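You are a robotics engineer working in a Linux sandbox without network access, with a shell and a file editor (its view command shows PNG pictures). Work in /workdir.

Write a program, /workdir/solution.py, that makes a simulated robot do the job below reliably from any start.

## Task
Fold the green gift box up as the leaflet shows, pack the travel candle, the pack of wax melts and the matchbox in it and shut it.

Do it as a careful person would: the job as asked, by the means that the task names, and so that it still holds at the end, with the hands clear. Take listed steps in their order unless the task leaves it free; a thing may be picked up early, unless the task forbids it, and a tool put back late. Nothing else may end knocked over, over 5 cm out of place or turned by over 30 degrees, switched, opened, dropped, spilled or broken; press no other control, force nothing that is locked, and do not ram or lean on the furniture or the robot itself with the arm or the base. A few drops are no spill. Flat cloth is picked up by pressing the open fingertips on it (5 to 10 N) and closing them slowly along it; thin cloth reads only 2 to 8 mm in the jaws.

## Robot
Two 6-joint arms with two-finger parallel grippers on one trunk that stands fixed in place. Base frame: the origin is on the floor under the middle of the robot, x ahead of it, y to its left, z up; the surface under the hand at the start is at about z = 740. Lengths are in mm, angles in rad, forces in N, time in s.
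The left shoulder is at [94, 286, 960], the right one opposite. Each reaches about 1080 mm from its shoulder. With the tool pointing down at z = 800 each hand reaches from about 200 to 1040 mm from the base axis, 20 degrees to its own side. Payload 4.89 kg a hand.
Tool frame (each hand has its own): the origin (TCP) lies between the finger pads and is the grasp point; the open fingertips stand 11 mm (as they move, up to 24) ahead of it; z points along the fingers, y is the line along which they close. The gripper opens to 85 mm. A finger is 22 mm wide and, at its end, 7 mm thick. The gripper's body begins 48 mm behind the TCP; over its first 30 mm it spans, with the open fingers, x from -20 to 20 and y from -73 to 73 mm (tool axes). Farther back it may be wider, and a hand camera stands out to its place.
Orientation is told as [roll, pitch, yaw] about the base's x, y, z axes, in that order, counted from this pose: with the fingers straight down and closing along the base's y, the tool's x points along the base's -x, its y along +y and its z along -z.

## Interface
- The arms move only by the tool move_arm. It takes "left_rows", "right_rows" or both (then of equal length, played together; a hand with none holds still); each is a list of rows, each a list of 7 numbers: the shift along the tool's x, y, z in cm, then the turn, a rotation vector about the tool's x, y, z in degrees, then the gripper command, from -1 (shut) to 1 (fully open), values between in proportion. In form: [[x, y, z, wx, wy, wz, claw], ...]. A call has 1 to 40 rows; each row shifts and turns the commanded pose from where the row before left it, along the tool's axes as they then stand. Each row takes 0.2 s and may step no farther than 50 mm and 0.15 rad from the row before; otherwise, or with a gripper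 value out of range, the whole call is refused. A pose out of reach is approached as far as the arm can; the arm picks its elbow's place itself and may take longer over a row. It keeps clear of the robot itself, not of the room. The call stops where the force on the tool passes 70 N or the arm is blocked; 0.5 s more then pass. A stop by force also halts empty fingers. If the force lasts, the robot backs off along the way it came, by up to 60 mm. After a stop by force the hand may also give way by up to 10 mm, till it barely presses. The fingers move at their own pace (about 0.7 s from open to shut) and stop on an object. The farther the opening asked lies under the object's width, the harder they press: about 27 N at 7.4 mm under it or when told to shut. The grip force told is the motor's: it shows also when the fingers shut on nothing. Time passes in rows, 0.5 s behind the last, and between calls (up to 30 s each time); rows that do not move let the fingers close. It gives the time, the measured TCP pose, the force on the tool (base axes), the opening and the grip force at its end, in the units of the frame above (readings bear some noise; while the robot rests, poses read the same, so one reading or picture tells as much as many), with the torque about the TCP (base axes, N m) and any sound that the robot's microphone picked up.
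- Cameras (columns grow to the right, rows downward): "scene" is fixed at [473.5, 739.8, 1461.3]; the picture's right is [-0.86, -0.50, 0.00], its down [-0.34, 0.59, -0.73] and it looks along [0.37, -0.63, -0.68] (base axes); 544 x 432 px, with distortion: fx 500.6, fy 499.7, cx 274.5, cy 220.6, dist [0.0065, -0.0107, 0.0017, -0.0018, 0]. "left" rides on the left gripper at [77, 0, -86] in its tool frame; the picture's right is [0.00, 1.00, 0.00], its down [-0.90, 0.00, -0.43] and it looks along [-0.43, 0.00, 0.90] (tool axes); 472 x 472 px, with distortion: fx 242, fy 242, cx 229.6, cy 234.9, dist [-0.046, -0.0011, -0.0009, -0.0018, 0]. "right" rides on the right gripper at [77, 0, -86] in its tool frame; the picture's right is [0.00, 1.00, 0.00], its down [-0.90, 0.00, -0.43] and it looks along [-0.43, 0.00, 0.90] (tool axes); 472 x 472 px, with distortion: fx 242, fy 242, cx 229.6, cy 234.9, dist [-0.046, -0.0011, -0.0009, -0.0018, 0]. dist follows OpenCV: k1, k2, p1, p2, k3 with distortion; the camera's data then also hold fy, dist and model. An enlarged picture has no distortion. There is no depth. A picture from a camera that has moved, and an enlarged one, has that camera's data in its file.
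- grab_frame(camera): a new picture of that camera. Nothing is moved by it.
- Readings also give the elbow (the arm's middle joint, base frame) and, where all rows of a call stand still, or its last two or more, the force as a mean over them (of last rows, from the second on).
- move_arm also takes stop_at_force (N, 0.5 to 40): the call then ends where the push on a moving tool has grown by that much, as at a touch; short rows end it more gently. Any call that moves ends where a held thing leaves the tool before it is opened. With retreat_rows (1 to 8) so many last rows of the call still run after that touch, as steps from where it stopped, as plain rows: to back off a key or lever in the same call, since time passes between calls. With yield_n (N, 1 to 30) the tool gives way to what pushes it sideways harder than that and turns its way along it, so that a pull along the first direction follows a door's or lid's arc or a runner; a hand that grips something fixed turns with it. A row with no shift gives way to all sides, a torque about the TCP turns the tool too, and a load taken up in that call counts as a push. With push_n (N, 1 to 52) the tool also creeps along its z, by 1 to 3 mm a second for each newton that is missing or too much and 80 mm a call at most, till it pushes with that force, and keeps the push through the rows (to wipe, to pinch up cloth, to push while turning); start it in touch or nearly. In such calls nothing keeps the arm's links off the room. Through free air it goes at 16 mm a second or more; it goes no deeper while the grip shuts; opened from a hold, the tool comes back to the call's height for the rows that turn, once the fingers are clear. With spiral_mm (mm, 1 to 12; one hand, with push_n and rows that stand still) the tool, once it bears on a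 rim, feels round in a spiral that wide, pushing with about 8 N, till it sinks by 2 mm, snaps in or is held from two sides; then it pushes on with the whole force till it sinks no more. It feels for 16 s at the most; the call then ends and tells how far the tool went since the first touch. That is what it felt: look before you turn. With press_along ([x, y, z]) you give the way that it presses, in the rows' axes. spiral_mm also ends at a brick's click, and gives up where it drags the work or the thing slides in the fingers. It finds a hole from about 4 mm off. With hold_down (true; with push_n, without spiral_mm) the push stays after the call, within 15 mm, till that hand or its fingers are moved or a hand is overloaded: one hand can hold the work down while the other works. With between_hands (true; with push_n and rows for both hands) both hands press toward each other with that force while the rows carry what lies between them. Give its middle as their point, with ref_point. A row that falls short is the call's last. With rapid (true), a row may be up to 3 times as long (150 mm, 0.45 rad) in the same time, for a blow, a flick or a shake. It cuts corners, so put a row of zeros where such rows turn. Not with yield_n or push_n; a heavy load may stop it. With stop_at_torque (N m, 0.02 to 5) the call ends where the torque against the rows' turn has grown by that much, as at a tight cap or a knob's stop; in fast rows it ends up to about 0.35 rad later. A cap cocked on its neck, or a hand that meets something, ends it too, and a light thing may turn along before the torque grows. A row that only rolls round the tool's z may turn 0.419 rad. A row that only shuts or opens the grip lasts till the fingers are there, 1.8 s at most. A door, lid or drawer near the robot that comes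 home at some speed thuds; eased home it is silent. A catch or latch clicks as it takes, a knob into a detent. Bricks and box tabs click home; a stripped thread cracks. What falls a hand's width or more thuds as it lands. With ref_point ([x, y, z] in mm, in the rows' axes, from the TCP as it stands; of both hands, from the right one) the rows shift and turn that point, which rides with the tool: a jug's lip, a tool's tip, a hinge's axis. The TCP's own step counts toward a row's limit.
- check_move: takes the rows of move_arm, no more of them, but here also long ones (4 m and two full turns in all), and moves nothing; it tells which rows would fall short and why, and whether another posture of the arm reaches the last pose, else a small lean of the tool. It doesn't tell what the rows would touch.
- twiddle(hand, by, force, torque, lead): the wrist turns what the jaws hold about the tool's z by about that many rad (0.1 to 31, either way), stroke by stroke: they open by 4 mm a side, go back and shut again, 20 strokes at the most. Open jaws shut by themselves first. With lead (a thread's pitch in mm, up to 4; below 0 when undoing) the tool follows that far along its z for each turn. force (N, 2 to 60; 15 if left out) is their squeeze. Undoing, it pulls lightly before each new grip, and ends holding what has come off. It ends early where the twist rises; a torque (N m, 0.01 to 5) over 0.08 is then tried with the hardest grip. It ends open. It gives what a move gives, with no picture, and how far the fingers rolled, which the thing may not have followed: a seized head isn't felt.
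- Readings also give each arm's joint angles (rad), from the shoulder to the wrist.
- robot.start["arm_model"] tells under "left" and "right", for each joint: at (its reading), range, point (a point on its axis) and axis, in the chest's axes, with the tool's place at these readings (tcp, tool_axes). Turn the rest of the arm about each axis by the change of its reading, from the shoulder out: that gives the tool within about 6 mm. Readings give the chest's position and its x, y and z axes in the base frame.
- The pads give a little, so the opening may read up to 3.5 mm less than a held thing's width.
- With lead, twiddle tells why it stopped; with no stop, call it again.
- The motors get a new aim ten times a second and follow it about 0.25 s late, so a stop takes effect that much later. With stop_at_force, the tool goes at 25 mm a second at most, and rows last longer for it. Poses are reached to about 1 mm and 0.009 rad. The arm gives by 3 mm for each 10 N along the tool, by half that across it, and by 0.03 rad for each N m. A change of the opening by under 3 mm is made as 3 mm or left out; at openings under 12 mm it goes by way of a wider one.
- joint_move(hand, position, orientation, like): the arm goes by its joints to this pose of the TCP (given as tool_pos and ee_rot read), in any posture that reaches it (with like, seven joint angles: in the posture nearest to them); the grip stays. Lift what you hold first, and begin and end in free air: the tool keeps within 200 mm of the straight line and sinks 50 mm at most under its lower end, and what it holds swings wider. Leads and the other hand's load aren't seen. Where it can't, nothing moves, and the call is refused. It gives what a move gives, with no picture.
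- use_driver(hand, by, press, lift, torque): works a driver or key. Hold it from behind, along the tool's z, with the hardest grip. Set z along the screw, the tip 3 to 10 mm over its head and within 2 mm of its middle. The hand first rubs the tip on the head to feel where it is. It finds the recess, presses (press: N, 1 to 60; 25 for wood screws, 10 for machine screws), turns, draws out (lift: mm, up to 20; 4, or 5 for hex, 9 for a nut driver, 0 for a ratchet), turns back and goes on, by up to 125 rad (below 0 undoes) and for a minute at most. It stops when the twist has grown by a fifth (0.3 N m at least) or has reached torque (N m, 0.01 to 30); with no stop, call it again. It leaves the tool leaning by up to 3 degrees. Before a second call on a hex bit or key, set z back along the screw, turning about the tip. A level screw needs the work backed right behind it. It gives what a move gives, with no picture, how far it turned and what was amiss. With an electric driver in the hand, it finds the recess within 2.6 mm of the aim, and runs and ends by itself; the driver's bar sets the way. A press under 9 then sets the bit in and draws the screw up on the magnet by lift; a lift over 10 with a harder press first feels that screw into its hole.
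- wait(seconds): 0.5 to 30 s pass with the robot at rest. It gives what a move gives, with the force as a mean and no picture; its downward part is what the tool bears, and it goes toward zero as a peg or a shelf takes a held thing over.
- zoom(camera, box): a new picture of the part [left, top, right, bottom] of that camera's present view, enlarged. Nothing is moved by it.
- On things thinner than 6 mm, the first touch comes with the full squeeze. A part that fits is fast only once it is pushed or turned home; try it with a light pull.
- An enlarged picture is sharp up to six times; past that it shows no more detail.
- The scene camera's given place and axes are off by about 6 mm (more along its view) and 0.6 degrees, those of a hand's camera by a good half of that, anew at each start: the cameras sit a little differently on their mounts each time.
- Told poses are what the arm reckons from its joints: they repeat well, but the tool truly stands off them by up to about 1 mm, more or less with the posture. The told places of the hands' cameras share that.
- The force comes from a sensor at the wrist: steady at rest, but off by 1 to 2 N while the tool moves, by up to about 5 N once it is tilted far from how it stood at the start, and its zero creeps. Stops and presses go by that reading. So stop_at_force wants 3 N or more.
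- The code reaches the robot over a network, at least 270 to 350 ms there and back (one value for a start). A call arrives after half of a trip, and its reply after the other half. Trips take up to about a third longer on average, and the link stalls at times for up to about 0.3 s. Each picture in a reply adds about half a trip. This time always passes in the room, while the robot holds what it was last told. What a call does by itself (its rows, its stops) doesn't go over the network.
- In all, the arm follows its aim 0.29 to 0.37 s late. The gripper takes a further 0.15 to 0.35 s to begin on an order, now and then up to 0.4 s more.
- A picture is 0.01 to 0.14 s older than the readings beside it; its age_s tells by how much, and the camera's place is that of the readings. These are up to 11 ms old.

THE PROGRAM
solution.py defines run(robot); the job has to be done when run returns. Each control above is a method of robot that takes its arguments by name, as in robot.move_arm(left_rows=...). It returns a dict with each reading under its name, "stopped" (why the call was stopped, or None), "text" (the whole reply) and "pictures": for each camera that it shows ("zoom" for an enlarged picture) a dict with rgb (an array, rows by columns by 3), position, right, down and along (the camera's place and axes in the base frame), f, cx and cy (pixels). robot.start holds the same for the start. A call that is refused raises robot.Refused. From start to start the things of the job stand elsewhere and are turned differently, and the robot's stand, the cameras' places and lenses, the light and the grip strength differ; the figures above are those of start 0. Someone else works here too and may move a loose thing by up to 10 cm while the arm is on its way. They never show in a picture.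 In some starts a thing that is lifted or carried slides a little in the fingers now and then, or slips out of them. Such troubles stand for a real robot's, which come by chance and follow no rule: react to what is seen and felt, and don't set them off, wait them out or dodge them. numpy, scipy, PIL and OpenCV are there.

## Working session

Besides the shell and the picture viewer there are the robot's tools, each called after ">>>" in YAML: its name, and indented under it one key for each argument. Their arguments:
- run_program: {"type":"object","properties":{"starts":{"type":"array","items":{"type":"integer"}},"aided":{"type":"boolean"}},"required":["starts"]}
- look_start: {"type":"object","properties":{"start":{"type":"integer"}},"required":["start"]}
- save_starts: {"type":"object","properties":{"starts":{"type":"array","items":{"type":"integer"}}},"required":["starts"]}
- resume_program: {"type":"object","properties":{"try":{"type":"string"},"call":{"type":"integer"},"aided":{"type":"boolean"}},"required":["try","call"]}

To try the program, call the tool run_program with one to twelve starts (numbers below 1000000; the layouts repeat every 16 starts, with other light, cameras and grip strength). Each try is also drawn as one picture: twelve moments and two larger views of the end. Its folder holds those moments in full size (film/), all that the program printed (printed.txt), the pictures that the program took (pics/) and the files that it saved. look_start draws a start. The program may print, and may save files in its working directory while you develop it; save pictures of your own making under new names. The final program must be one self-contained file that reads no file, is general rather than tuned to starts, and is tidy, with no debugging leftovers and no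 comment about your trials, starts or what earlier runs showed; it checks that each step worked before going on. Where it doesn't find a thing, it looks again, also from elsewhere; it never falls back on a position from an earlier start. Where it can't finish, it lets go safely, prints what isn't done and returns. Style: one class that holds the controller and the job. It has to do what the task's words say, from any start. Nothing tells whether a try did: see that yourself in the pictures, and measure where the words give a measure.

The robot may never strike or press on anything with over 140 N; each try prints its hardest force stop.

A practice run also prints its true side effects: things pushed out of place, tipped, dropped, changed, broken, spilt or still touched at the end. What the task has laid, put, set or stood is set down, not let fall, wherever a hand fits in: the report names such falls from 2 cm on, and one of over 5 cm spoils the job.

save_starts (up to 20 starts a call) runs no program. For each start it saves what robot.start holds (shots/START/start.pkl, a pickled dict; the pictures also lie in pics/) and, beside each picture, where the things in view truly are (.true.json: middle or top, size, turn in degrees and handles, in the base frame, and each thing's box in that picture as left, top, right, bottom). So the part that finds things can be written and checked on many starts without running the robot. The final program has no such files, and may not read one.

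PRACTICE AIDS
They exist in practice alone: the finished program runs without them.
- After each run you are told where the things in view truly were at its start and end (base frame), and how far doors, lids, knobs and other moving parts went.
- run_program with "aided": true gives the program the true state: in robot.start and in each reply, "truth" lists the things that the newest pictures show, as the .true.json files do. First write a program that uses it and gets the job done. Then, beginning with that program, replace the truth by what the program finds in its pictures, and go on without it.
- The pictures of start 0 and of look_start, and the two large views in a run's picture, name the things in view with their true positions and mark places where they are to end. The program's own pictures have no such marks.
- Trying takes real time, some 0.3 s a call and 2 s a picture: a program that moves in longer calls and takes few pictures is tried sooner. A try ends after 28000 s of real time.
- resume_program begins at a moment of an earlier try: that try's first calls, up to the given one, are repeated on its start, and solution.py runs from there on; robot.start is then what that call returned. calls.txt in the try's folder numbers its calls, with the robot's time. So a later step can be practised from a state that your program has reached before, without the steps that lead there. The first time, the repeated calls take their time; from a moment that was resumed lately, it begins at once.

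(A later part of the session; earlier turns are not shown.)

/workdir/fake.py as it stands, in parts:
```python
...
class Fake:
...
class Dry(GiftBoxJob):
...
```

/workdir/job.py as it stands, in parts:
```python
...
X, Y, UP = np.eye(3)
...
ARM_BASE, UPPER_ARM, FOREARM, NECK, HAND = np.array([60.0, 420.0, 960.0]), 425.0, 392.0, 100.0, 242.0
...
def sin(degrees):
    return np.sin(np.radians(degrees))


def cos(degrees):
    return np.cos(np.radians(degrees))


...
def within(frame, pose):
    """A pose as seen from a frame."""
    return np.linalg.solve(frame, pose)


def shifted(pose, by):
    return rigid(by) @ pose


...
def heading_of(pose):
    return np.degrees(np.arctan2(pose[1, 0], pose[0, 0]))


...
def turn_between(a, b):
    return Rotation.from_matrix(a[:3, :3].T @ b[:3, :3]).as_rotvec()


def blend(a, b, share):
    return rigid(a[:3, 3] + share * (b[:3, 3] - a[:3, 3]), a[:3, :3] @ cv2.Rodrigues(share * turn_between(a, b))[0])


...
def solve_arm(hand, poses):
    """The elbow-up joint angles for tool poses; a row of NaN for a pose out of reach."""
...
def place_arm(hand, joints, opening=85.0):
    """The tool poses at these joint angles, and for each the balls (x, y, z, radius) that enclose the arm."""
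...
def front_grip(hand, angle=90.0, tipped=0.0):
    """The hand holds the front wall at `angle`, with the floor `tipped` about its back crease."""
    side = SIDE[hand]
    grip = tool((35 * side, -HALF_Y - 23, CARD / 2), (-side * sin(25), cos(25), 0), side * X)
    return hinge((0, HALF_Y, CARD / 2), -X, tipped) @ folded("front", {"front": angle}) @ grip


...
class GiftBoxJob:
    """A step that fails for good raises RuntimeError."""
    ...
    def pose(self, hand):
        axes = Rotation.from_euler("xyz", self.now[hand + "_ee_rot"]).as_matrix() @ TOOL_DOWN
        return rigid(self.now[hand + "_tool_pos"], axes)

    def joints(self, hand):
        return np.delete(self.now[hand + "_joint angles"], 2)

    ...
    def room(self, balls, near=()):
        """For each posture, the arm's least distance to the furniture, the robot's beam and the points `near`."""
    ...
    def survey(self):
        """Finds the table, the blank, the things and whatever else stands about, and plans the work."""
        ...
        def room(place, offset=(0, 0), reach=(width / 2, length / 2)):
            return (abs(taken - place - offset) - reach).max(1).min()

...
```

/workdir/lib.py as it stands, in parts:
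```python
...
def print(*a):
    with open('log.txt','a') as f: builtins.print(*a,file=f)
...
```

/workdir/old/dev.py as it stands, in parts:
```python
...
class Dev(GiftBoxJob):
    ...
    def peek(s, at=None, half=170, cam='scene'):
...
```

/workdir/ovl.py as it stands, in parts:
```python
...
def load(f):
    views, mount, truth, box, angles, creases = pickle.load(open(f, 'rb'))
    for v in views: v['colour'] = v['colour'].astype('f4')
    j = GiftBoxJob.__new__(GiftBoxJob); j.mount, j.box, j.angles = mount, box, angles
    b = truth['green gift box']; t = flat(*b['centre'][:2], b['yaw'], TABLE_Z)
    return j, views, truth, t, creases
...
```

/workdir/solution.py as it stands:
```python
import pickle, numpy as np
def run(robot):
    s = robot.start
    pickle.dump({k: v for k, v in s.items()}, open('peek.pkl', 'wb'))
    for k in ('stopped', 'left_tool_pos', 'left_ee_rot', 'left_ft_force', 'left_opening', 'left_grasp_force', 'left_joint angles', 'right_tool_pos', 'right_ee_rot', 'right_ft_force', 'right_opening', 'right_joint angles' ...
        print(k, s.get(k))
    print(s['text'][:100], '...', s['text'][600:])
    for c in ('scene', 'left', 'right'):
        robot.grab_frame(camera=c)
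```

```bash
cd /workdir; cp job.py solution.py; sed -n 10,30p parts/a_head.py; python3 - <<'E'
import pickle
from fake import *
np.set_printoptions(precision=2,suppress=True,linewidth=160)
s=pickle.load(open('runs/078_start653/peek.pkl','rb'))
print(s['text'])
q=np.delete(s['right_joint angles'],2)
B=place_arm('right',q,2)[1][0]
for i,b in enumerate(B[:30]): print(i,b.round(), round(np.hypot(*np.maximum(0,[b[0]-175,b[2]-798]))-b[3]), round(np.hypot(b[0]-60,b[1]+420)))
f=Fake(13); j=Dry(f); j.survey()
for k,v in j.places.items(): print(k, v[:2,3].round(), round(heading_of(v)))
hand='right'; j.box=j.places['edge']; grip=shifted(front_grip(hand,50),UP); place=j.places['tipping']
for bulge in (0,30,60,90):
    stops=[shifted(blend(j.box,place,sh),bulge*sin(180*sh)*j.table[:3,1]) for sh in np.linspace(0,1,7)]
    Q=solve_arm(hand,[st@grip for st in stops]); print(bulge); print(np.c_[Q, j.room(place_arm(hand,np.nan_to_num(Q),0)[1][:,:30])])
E
grep -rl "would meet" runs/*/log.txt runs/*/printed.txt 2>/dev/null | head -30
```

```text
HANDS = ("left", "right")
SIDE = {"left": -1, "right": 1}
OTHER = {"left": "right", "right": "left"}
TOOL_DOWN = np.diag([-1.0, 1.0, -1.0])
X, Y, UP = np.eye(3)
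TABLE_Z = 740.0
# The upper corner of the kitchen counter, with some margin, from the near left corner of the table's top.
COUNTER = np.array([177.0, -328.0, 185.0])

# The left arm; the right one is its mirror image.
ARM_BASE, UPPER_ARM, FOREARM, NECK, HAND = np.array([60.0, 420.0, 960.0]), 425.0, 392.0, 100.0, 242.0
SHOULDER_INSET, FOREARM_INSET, WRIST_INSET = 138.0, 7.0, 134.0
JOINT_LOW, JOINT_HIGH = np.array([[-2.9, -1.6, 0.14, -1.1, 0.3, -3.0], [2.9, 1.9, 2.79, 4.7, 2.84, 3.0]])
LEVERS = np.array([850.0, 850.0, 600.0, 300.0, 270.0, 100.0])
HAND_CAMERA = np.array([77.0, 0.0, -86.0])
# Where the parts begin in the row of balls that encloses an arm.
FIRST_WRIST_BALL, FIRST_HAND_BALL, FIRST_GRIPPER_BALL, FIRST_FINGER_BALL = 17, 24, 30, 38

# The things in packing order: length, width, height, where each is set down and how far it is then pushed aside.
CANDLE, MELTS, MATCHBOX = "travel candle", "pack of wax melts", "matchbox"
clock: 227.0
left_tool_pos: [689.7, -44.8, 1064.7]
left_ee_rot: [0.002, 0.002, -0.64]
left_ft_force: [-0.7, 0.0, 0.2]
left_moment: [0.0, -0.11, -0.01]
left_opening: 0.0
left_grasp_force: 22.2
left_joint angles: [0.464, 0.721, 0.0, 0.778, 1.497, 1.574, -0.175]
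left_elbow: [308.1, 287.9, 1278.9]
right_tool_pos: [488.0, -312.6, 777.1]
right_ee_rot: [-0.747, -0.328, 1.663]
right_ft_force: [-0.4, 0.9, 3.0]
right_moment: [-0.17, -0.09, 0.09]
right_opening: 2.0
right_grasp_force: 20.7
right_joint angles: [-0.386, 0.836, 0.0, 2.726, 4.182, 1.021, -1.738]
right_elbow: [355.1, -532.1, 1245.1]
right hand out of reach, approached as far as the arm can: row 14 (row 14: the arm would meet the robot's body; short by 9.0 mm and 0.035 rad)
right joints allow a turn about the tool's z of: [4.712, -1.222]
chest position: [-0.1, 0.2, 960.1]
chest axes: [[1.0, 0.0, 0.0001], [0.0, 1.0, -0.0001], [-0.0001, 0.0001, 1.0]]
0 [ 112. -292.  960.   62.] 100 138
1 [ 170. -316. 1017.   62.] 157 152
2 [ 229. -340. 1074.   62.] 219 187
3 [ 287. -363. 1131.   62.] 289 234
4 [ 346. -387. 1188.   62.] 364 288
5 [ 404. -411. 1245.   62.] 440 344
6 [ 412. -392. 1245.   62.] 444 353
7 [ 383. -462. 1245.   62.] 431 326
8 [ 355. -532. 1245.   62.] 420 315
9 [ 355. -532. 1245.   48.] 434 315
10 [ 334. -524. 1194.   48.] 378 293
11 [ 312. -515. 1143.   48.] 323 270
12 [ 291. -506. 1092.   48.] 268 247
13 [ 270. -498. 1040.   48.] 212 224
14 [ 249. -489.  989.   48.] 157 201
15 [ 228. -481.  938.   48.] 102 178
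16 [ 207. -472.  887.   48.] 46 156
17 [ 201. -486.  887.   45.] 48 156
18 [ 219. -442.  887.   45.] 54 160
19 [ 237. -398.  887.   45.] 63 178
20 [ 254. -354.  887.   45.] 74 205
21 [ 239. -348.  875.   45.] 56 193
22 [ 285. -367.  910.   45.] 112 231
23 [ 330. -385.  945.   45.] 169 272
24 [ 308. -395.  968.   43.] 173 249
25 [ 331. -384.  944.   43.] 171 273
26 [ 354. -374.  919.   43.] 173 298
27 [ 377. -364.  895.   43.] 181 322
28 [ 400. -353.  871.   43.] 193 346
29 [ 423. -343.  847.   43.] 210 371
edge [ 655. -195.] -134
tipping [ 554. -264.] -81
ears [ 556. -413.] -104
first wall [ 551. -365.] -119
second wall [ 551. -365.] -119
packing [ 546. -402.] -104
closing [ 546. -402.] -104
0
[[  0.37   0.76   2.27   3.77   1.93  -0.73 104.58]
 [  0.26   0.77   2.39   3.95   1.75  -0.93  84.5 ]
 [  0.12   0.79   2.5    4.09   1.53  -1.14  69.87]
 [ -0.06   0.81   2.59   4.16   1.3   -1.37  61.26]
 [ -0.24   0.81   2.66   4.14   1.08  -1.64  57.73]
 [ -0.41   0.76   2.71   3.96   0.9   -1.97  59.96]
 [ -0.55   0.64   2.73   3.61   0.8   -2.33  63.71]]
30
[[  0.37   0.76   2.27   3.77   1.93  -0.73 104.58]
 [  0.22   0.77   2.38   3.95   1.72  -0.96  93.63]
 [  0.05   0.78   2.48   4.06   1.49  -1.18  80.77]
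 [ -0.12   0.79   2.56   4.1    1.26  -1.42  71.53]
 [ -0.29   0.78   2.63   4.05   1.05  -1.69  66.32]
 [ -0.43   0.73   2.69   3.89   0.89  -1.99  64.09]
 [ -0.55   0.64   2.73   3.61   0.8   -2.33  63.71]]
60
[[  0.37   0.76   2.27   3.77   1.93  -0.73 104.58]
 [  0.19   0.77   2.37   3.94   1.7   -0.98  86.04]
 [ -0.     0.78   2.45   4.03   1.45  -1.22  69.37]
 [ -0.18   0.77   2.52   4.03   1.22  -1.47  63.47]
 [ -0.33   0.75   2.59   3.97   1.03  -1.72  62.56]
 [ -0.45   0.71   2.66   3.83   0.89  -2.01  62.68]
 [ -0.55   0.64   2.73   3.61   0.8   -2.33  63.71]]
90
[[  0.37   0.76   2.27   3.77   1.93  -0.73 104.58]
 [  0.16   0.77   2.36   3.93   1.67  -1.    78.02]
 [ -0.05   0.77   2.42   3.99   1.41  -1.26  63.24]
 [ -0.23   0.76   2.48   3.96   1.19  -1.51  62.46]
 [ -0.36   0.74   2.55   3.89   1.01  -1.76  62.46]
 [ -0.47   0.7    2.63   3.78   0.88  -2.03  62.46]
 [ -0.55   0.64   2.73   3.61   0.8   -2.33  63.71]]
runs/015_start0/log.txt
runs/045_start120/log.txt
runs/048_start132/log.txt
runs/053_start308/log.txt
runs/055_start408/log.txt
runs/057_start404/log.txt
runs/078_start653/printed.txt
```

```bash
cd /workdir; for f in $(grep -rl "would meet" runs/*/log.txt); do echo == $f; grep -n "would meet" -B1 $f | cut -c1-420 | head -8; done; grep -rh "out of reach" runs/0[3-6]*/log.txt | grep -v "would meet" | cut -c1-260 | head -20; cat dev.py
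```

```text
== runs/015_start0/log.txt
21-[17] lift<let_go R 
22:[18] run<_run_code L o=1.9 !left hand out of reach, approached as far as the arm can: row 7 (row 7: the arm would meet the robot's body; short by 9.0 mm and 0.0 rad) box@567,158,742,-87,1
--
27-   state F=29
28:[22] run<_run_code L o=1.9 !left hand out of reach, approached as far as the arm can: row 1 (row 1: the arm would meet the robot's body; short by 15.0 mm and 0.07 rad) 
== runs/045_start120/log.txt
2-[1] travel<look L box@754,198,741,-150,0 matchbox@623,-9,748,17,0 melts@800,-167,749,-13,0 candle@1022,209,753,-24,0
3:[3] travel<look L !left hand out of reach, approached as far as the arm can: row 3 (row 3: the arm would meet the other arm; short by 5.0 mm and 0.035 rad) 
== runs/048_start132/log.txt
106-   spot[218] True candle [-0.6 -3.1]
107:[219] take<take L !left hand out of reach, approached as far as the arm can: row 4 (row 4: the arm would meet the other arm; short by 9.0 mm and 0.0 rad) 
== runs/053_start308/log.txt
99-   spot[205] True candle [ 1.  -1.5]
100:[206] take<take L !left hand out of reach, approached as far as the arm can: row 4 (row 4: the arm would meet the other arm; short by 10.0 mm and 0.0 rad) 
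== runs/055_start408/log.txt
2-[1] travel<look L box@754,198,741,-150,0 matchbox@623,-9,748,17,0 melts@800,-167,749,-13,0 pillar candle@813,-417,795,135,0 candle@1022,209,753,-24,0
3:[3] travel<look L F=[-20.2   8.8  -1.1] !left hand out of reach, approached as far as the arm can: row 6 (row 6: the arm would meet the other arm; short by 23.0 mm and 0.087 rad) 
4:[4] travel<look L F=[-23.3  10.9  -0.8] !left hand out of reach, approached as far as the arm can: row 1 (row 1: the arm would meet the other arm; short by 22.0 mm and 0.105 rad) 
5-[5] travel<look L STOP in row 5 (left hand): the force on the tool passed its 
6:[6] travel<look L F=[-4.1 10.9  5.4] !left hand out of reach, approached as far as the arm can: row 8 (row 8: the arm would meet the other arm; short by 33.0 mm and 0.0 rad) 
7:[7] travel<look L F=[-4.1 11.2  5.3] !left hand out of reach, approached as far as the arm can: row 1 (row 1: the arm would meet the other arm; short by 17.0 mm and 0.105 rad) 
8:[8] travel<look L F=[-3.6 11.6  6.1] !left hand out of reach, approached as far as the arm can: row 1 (row 1: the arm would meet the other arm; short by 12.0 mm and 0.087 rad) 
9:[9] travel<look L !left hand out of reach, approached as far as the arm can: row 10 (row 10: the arm would meet the other arm; short by 7.0 mm and 0.0 rad) 
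== runs/057_start404/log.txt
97-   spot[204] True candle [ 1.1 -0.5]
98:[205] take<take L !left hand out of reach, approached as far as the arm can: row 4 (row 4: the arm would meet the other arm; short by 4.0 mm and 0.0 rad) 
import builtins, pickle, sys, os, glob, time, traceback
from job import *
np.set_printoptions(precision=1, suppress=True, linewidth=200)
def log(*a):
    with open('log.txt', 'a') as f: builtins.print(*a, file=f)
SHORT={'front wall':'F','back wall':'B','lid':'LID','tuck flap':'TUCK'}
MINE={'front':'F','back':'B','lid':'LID','tuck':'TUCK'}
for s in ('left','right'):
    for n,m,k in (('front ear','front ear','fe'),('back ear','back ear','be'),('outer wall','outer','o'),('wall top','rim','t'),('inner wall','inner','i'),('lid wing','wing','w')):
        SHORT[f'{s} {n}']=MINE[f'{s} {m}']=s[0].upper()+k
class Spy:
    """wraps the robot: logs calls, keeps the truth"""
    def __init__(s, robot):
        s._r = robot; s.Refused = robot.Refused; s.start = dict(robot.start); s.truth = {}; s.n = 0; s.shown = {}; s.take(robot.start)
    def take(s, r):
        s.fresh = set()
        for t in r.get('truth') or []:
            n = t['name'].replace('green gift box ', ''); n = SHORT.get(n, n); s.truth[n] = t; s.fresh.add(n)
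    def state(s, everything=False):
        out = []
        for n in sorted(s.fresh):
            t = s.truth[n]
            if 'now' in t:
                if abs(t['now']-s.shown.get(n, 0)) > 2.5 or (everything and abs(t['now']) > 1): out.append(f"{n}={t['now']:.0f}"); s.shown[n] = t['now']
            elif 'centre' in t:
                v = np.array([*t['centre'], t['yaw'], t.get('tilt', 0)])
                if np.abs(v-s.shown.get(n, 1e9)).max() > 2.5: out.append(f"{n.split()[-1] if n in THINGS or 'box' in n else n}@"+','.join(f'{x:.0f}' for x in v)); s.shown[n] = v
        return ' '.join(out)
    def __getattr__(s, name):
        f = getattr(s._r, name)
        def call(**kw):
            r = f(**kw); s.n += 1; s.take(r)
            fr = sys._getframe(1); names = []
            while fr and len(names) < 14: names.append(fr.f_code.co_name); fr = fr.f_back
            who = [n for n in names if n not in ('send', 'follow', 'go', 'call', '<lambda>', '<dictcomp>', '<listcomp>', '<genexpr>', '<module>', 'run', 'g')][:2]
            msg = f"[{s.n}] {'<'.join(who)}"; note = ''
            for h in HANDS:
                if h+'_rows' in kw:
                    F = np.array(r[h+'_ft_force']); msg += f' {h[0].upper()}'
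                    if np.linalg.norm(F) > 7: note += f' F={F}'
                    if (r[h+'_grasp_force'] > 3 and r[h+'_opening'] > .2 and 'set_jaw' in who) or 'set_down' in who: note += f" o={r[h+'_opening']}/{r[h+'_grasp_force']:.0f}N"
            if r.get('stopped'): note += ' STOP '+r['stopped'][8:62]
            extra = [l for l in r['text'].split('\n') if l and not l.startswith(('left_', 'right_', 'clock', 'chest', 'left joints', 'right joints', 'stopped', 'stops so'))]
            if extra and name in ('move_arm', 'wait'): note += ' !'+' / '.join(extra)[:140]
            st = s.state()
            if st or note: log(msg+note, st)
            return r
        return call
class Dev(GiftBoxJob):
    def __init__(s, robot, resume=None, until=None, cheat=False):
        spy = Spy(robot); s.first_step = 0; s.until = until
        if resume:
            t, k = resume.split(':')
            d, spy.n, spy.truth = pickle.load(open(glob.glob(f'/workdir/runs/{t}*/mark_{k}.pkl')[0], 'rb')); s.__dict__.update(d); s.robot = spy; s.first_step = int(k); s.until = until
        else: super().__init__(spy)
        s.spy = spy; s.cheat = cheat
    def steps(s):
        def wrapped(k, what, f):
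            def g():
                d = {a: v for a, v in s.__dict__.items() if a not in ('robot', 'spy')}
                pickle.dump((d, s.spy.n, s.spy.truth), open(f'mark_{k}.pkl', 'wb')); log(f'=== {k} {what}: call {s.spy.n} t={s.now["clock"]:.0f}')
                try: f()
                except BaseException as e: log('FAIL', repr(e), [f'{x.name}:{x.lineno}' for x in traceback.extract_tb(e.__traceback__)][-6:]); raise
            return what, g
        return [wrapped(k, *x) for k, x in enumerate(super().steps())][s.first_step:s.until]
    def resync(s, box=True):
        s.now = s.spy.start; s.aim = {h: s.pose(h) for h in HANDS}; s.jaw = {h: min(85., s.now[h+'_opening']) for h in HANDS}
        if box: s.box = s.true_box()
    def true_box(s):
        b = s.spy.truth.get('green gift box'); return None if b is None else flat(*b['centre'][:2], b['yaw'], TABLE_Z)
    def plan(s):
        super().plan(); W = lambda p: '(%.0f,%.0f,%.0f)' % (*within(s.table, p)[:2, 3], heading_of(within(s.table, p)))
        log(f'table {heading_of(s.table):.1f} d={s.table[:2,3]@s.table[:2,1]:.0f} ends {s.ends} clutter {s.clutter.n} blank {W(s.box)} '+' '.join(map(W,s.places.values())), s.holder, s.closer, s.swing)
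    def keep(s, tag, views, *more):
        pickle.dump(([{k: v.astype('f2') if k == 'colour' else v for k, v in w.items()} for w in views if w], dict(s.mount), s.spy.truth, *more), open(f'v_{s.spy.n}_{tag}.pkl', 'wb'))
    def search_box(s, views, creases):
        s.keep('box', views, s.box, dict(s.angles), creases); return super().search_box(views, creases)
    def find_clutter(s, views):
        s.keep('survey', views, s.table, s.ends, s.box, s.things); return super().find_clutter(views)
    def fit_box(s, views, box, angles, creases, cameras):
        b, a, q = super().fit_box(views, box, angles, creases, cameras); T = s.spy.truth; t = s.true_box()
        err = '' if t is None else 'err %.1f,%.1f,%.1f' % (*within(t, b)[:2, 3], heading_of(within(t, b)))
        log(f'   fit[{s.spy.n}] {len(views)}v q={q:.2f} {err}', *(f"{MINE[c]} {a[c]:.0f}/{T.get(MINE[c], {}).get('now', np.nan) if MINE[c] in s.spy.fresh else np.nan:.0f}" for c in creases))
        if s.cheat and t is not None and not cameras:
            return t, {**a, **{c: T[MINE[c]]['now'] for c in creases if MINE[c] in T}}, 1
        return b, a, q
    def spot_things(s, names, views, near=None):
        s.keep('thing', views, list(names), near, s.table, s.ends); ok = super().spot_things(names, views, near); T = s.spy.truth
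        log(f'   spot[{s.spy.n}]', ok, *(f"{n.split()[-1]} {(s.things[n][:2,3]-T[n]['centre'][:2]).round(1)}"+('' if n == CANDLE else f" {wrap(2*(heading_of(s.things[n])-T[n]['yaw']))/2:.0f}") for n in names if n in s.things and n in T))
        return ok
    def take(s, name, hand, grip, width):
        s.grip = grip; s.dev = np.zeros(3); return super().take(name, hand, grip, width)
    def send(s, h, goals, options):
        r = super().send(h, goals, options)
        if s.load[h] in s.spy.fresh:
            t = s.spy.truth[s.load[h]]; want = s.pose(h) @ np.linalg.inv(s.grip); e = carry(np.linalg.inv(want), t['centre'])
            if np.abs(e-s.dev).max() > 3.5 or t.get('tilt', 0) > 6: log(f'    in hand {e} tilt {t.get("tilt",0)}'); s.dev = e
        e = s.pose(h)[:3, 3]-s.aim[h][:3, 3]; a = np.degrees(np.linalg.norm(turn_between(s.pose(h), s.aim[h])))
        if 'push_n' not in options and (np.linalg.norm(e) > 7 or a > 2): log(f'    {h} off by {e} {a:.1f}deg')
        return r
```

View /workdir/runs/078_start653/film.png

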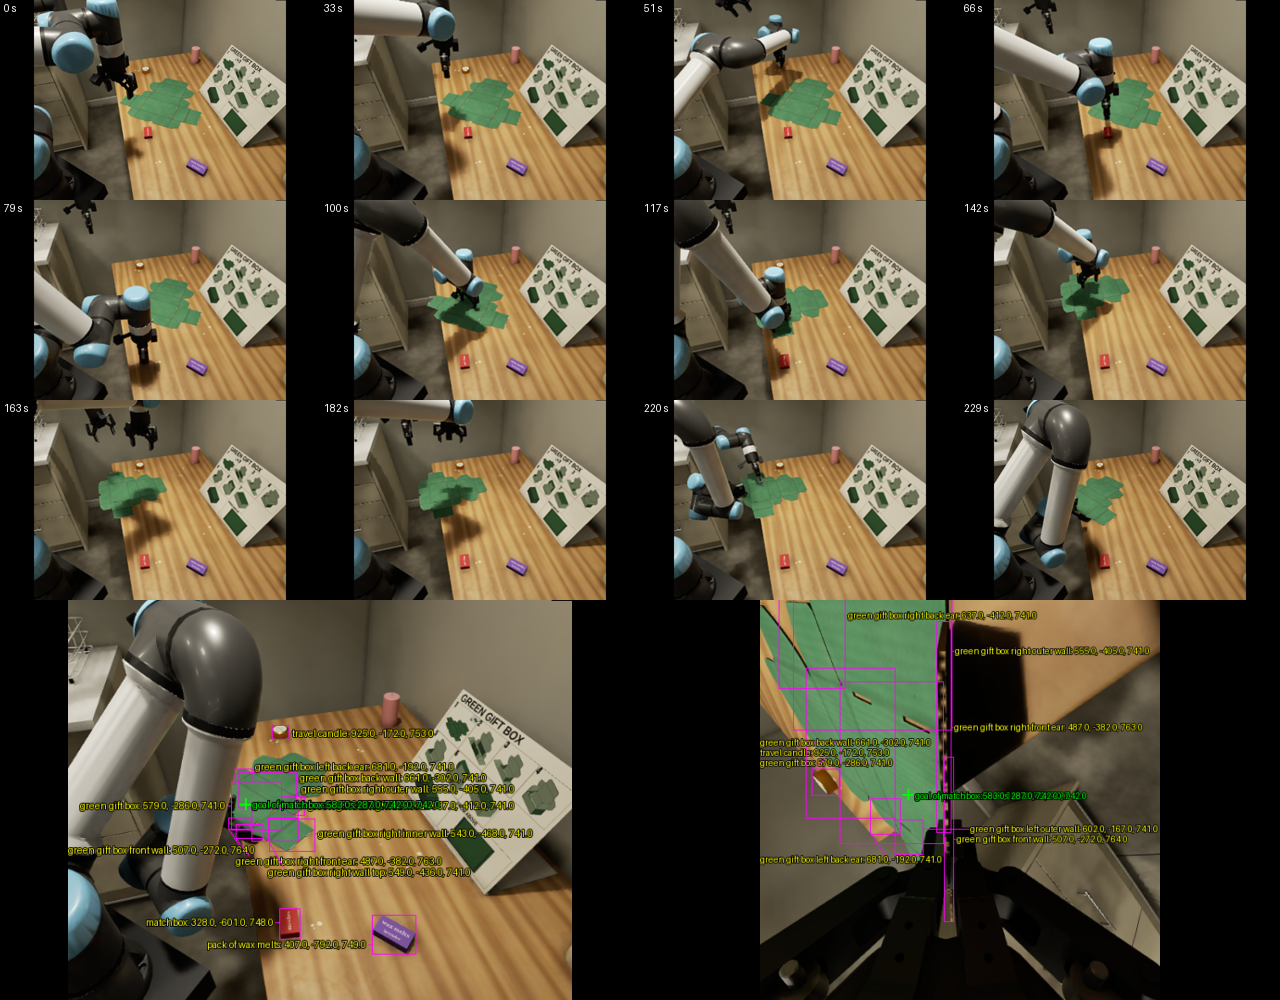

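```bash
cd /workdir; cat > probe_solution.py <<'E'
import sys; sys.path.insert(0,'/workdir')
from job import *
def run(robot):
    j=GiftBoxJob.__new__(GiftBoxJob); j.now=robot.start
    hand='right'; here=j.pose(hand); q0=j.joints(hand)
    def q_of(bearing,far,z,neck=0.62):
        high=z-960
        e=np.arccos((far**2+high**2-UPPER_ARM**2-FOREARM**2)/(2*UPPER_ARM*FOREARM))
        s=np.arctan2(far,high)-np.arctan2(FOREARM*np.sin(e),UPPER_ARM+FOREARM*np.cos(e))
        return np.array([bearing,s,e,s+e+neck,q0[4],q0[5]])
    first=True
    for neck in (0.62,0.0):
      for bearing in (-0.8,-0.39,0,0.5):
        out=[]
        for z in (850,870,887,920,960,1000):
            fars=np.arange(250,105,-5.0)
            Q=[q_of(q0[0],250,930),q_of(bearing,280,z,neck)]+[q_of(bearing,f,z,neck) for f in fars]
            P=[here]+list(place_arm(hand,np.array(Q))[0])
            rows=[[*map(float,within(a,b)[:3,3]/10),*map(float,np.degrees(turn_between(a,b))),-1.0] for a,b in zip(P,P[1:])]
            t=robot.check_move(right_rows=rows)['text']
            if first: print(t[:900]); first=False
            m=re.search(r'row (\d+)[^\n]*?: ([^;)\n]*)',t)
            out.append(f"z{z}: "+(f"{fars[max(0,int(m.group(1))-3)]:.0f}{'!' if int(m.group(1))<3 else ''} {m.group(2)[-14:]}" if m else 'ok'))
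        print(neck,bearing,' | '.join(out))
E
cp probe_solution.py solution.py
```

```text
(no output)
```

>>> resume_program:
  try: "074_start653"
  call: 97

```text
start 653: the program ran to its end; ended at 243 s after 48 calls; force stops 0; side effects: gift box front is still touched; picture: runs/079_start653/film.png
truly, at the start (base frame, mm): green gift box middle [639.0, -489.0, 741.0], turned -83.0 degrees; travel candle middle [901.0, -233.0, 753.0], turned 76.0 degrees; green gift box inside top [643.0, -489.0, 742.0], turned -83.0 degrees; pack of wax melts middle [407.0, -792.0, 749.0], turned -95.0 degrees; matchbox middle [459.0, -533.0, 748.0], turned 36.0 degrees; green gift box front wall middle [556.0, -499.0, 741.0], turned to 0.0 degrees (shut 90.0, open 0.0); green gift box left front ear middle [544.0, -388.0, 741.0], turned to -0.0 degrees (shut 90.0, open 0.0); green gift box right front ear middle [570.0, -610.0, 741.0], turned to -0.0 degrees (shut 90.0, open 0.0); green gift box left inner wall middle [617.0, -306.0, 741.0], turned to 0.0 degrees (shut 90.0, open 0.0); green gift box left outer wall middle [625.0, -369.0, 741.0], turned to -0.0 degrees (shut 90.0, open 0.0); green gift box left wall top middle [621.0, -337.0, 741.0], turned to 0.0 degrees (shut 90.0, open 0.0); green gift box right outer wall middle [653.0, -610.0, 741.0], turned to -0.0 degrees (shut 90.0, open 0.0); green gift box right wall top middle [657.0, -642.0, 741.0], turned to 0.0 degrees (shut 90.0, open 0.0); green gift box right inner wall middle [660.0, -673.0, 741.0], turned to 0.0 degrees (shut 90.0, open 0.0); green gift box back wall middle [722.0, -480.0, 741.0], turned to -0.0 degrees (shut 90.0, open 0.0); green gift box left back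 ear middle [707.0, -369.0, 741.0], turned to 0.0 degrees (shut 90.0, open 0.0)
truly, at the end (base frame, mm): green gift box middle [579.0, -286.0, 741.0], turned -101.0 degrees; travel candle middle [925.0, -172.0, 753.0], turned 76.0 degrees; green gift box inside top [583.0, -287.0, 742.0], turned -101.0 degrees; pack of wax melts middle [407.0, -792.0, 749.0], turned -95.0 degrees; matchbox middle [328.0, -601.0, 748.0], turned 37.0 degrees; green gift box front wall middle [507.0, -272.0, 764.0], turned to 49.7 degrees (shut 90.0, open 0.0); green gift box right front ear middle [487.0, -382.0, 763.0], turned to 0.0 degrees (shut 90.0, open 0.0); green gift box right outer wall middle [555.0, -405.0, 741.0], turned to 0.3 degrees (shut 90.0, open 0.0); green gift box right wall top middle [549.0, -436.0, 741.0], turned to 0.0 degrees (shut 90.0, open 0.0); green gift box left front ear middle [530.0, -162.0, 763.0], turned to -0.0 degrees (shut 90.0, open 0.0); green gift box right inner wall middle [543.0, -468.0, 741.0], turned to -0.0 degrees (shut 90.0, open 0.0); green gift box back wall middle [661.0, -302.0, 741.0], turned to -0.0 degrees (shut 90.0, open 0.0); green gift box right back ear middle [637.0, -412.0, 741.0], turned to 0.3 degrees (shut 90.0, open 0.0); green gift box left outer wall middle [602.0, -167.0, 741.0], turned to -0.0 degrees (shut 90.0, open 0.0); green gift box left wall top middle [608.0, -136.0, 741.0], turned to -0.0 degrees (shut 90.0, open 0.0); green gift box left back ear middle [681.0, -192.0, 741.0], turned to 0.0 degrees (shut 90.0, open 0.0)
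truly, parts that move: green gift box front wall turns from 90 (shut) to 0 (open) degrees: 0 at the start, 0 to 49.8 on the way, 49.7 at the end; green gift box left front ear turns from 90 (shut) to 0 (open) degrees: -0 at the start, -0 to -0 on the way, -0 at the end; green gift box right front ear turns from 90 (shut) to 0 (open) degrees: -0 at the start, -0 to -0 on the way, 0 at the end; green gift box left inner wall turns from 90 (shut) to 0 (open) degrees: 0 at the start, 0 to 0 on the way, 0 at the end; green gift box left outer wall turns from 90 (shut) to 0 (open) degrees: -0 at the start, -0 to -0 on the way, -0 at the end; green gift box left wall top turns from 90 (shut) to 0 (open) degrees: 0 at the start, 0 to 0 on the way, -0 at the end; green gift box right outer wall turns from 90 (shut) to 0 (open) degrees: -0 at the start, -0 to 0.3 on the way, 0.3 at the end; green gift box right wall top turns from 90 (shut) to 0 (open) degrees: 0 at the start, 0 to 0 on the way, 0 at the end
right hand would fall short: row 13, 14, 15, 16, 17, 18, 19, 20, 21, 22, 23, 24, 25, 26, 27, 28, 29, 30, 31 (row 13: the arm would meet the robot's body; short by 7.0 mm and 0.0 rad; no clear posture reaches the last pose from here; it does with the tool turned by [-0.087, -0.227, -0.087] rad about the base axes)
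0.62 -0.8 z850: 200 e robot's body | z870: 155 e robot's body | z887: 150 e robot's body | z920: 140 e robot's body | z960: 145 e robot's body | z1000: 145 e robot's body
0.62 -0.39 z850: 160 e robot's body | z870: 160 e robot's body | z887: 150 e robot's body | z920: 140 e robot's body | z960: 145 e robot's body | z1000: 140 e robot's body
0.62 0 z850: 160 e robot's body | z870: 155 e robot's body | z887: 150 e robot's body | z920: 135 e robot's body | z960: 145 e robot's body | z1000: 140 e robot's body
0.62 0.5 z850: 225 e robot's body | z870: 150 e robot's body | z887: 145 e robot's body | z920: 135 e robot's body | z960: 140 e robot's body | z1000: 140 e robot's body
0.0 -0.8 z850: 200 e robot's body | z870: 155 e robot's body | z887: 150 e robot's body | z920: 140 e robot's body | z960: 145 e robot's body | z1000: 135 e robot's body
0.0 -0.39 z850: 160 e robot's body | z870: 155 e robot's body | z887: 150 e robot's body | z920: 140 e robot's body | z960: 145 e robot's body | z1000: 135 e robot's body
0.0 0 z850: 160 e robot's body | z870: 155 e robot's body | z887: 150 e robot's body | z920: 140 e robot's body | z960: 145 e robot's body | z1000: 135 e robot's body
0.0 0.5 z850: 175 e robot's body | z870: 175 e robot's body | z887: 200 e robot's body | z920: 200 e robot's body | z960: 195 e robot's body | z1000: 175 e robot's body
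```

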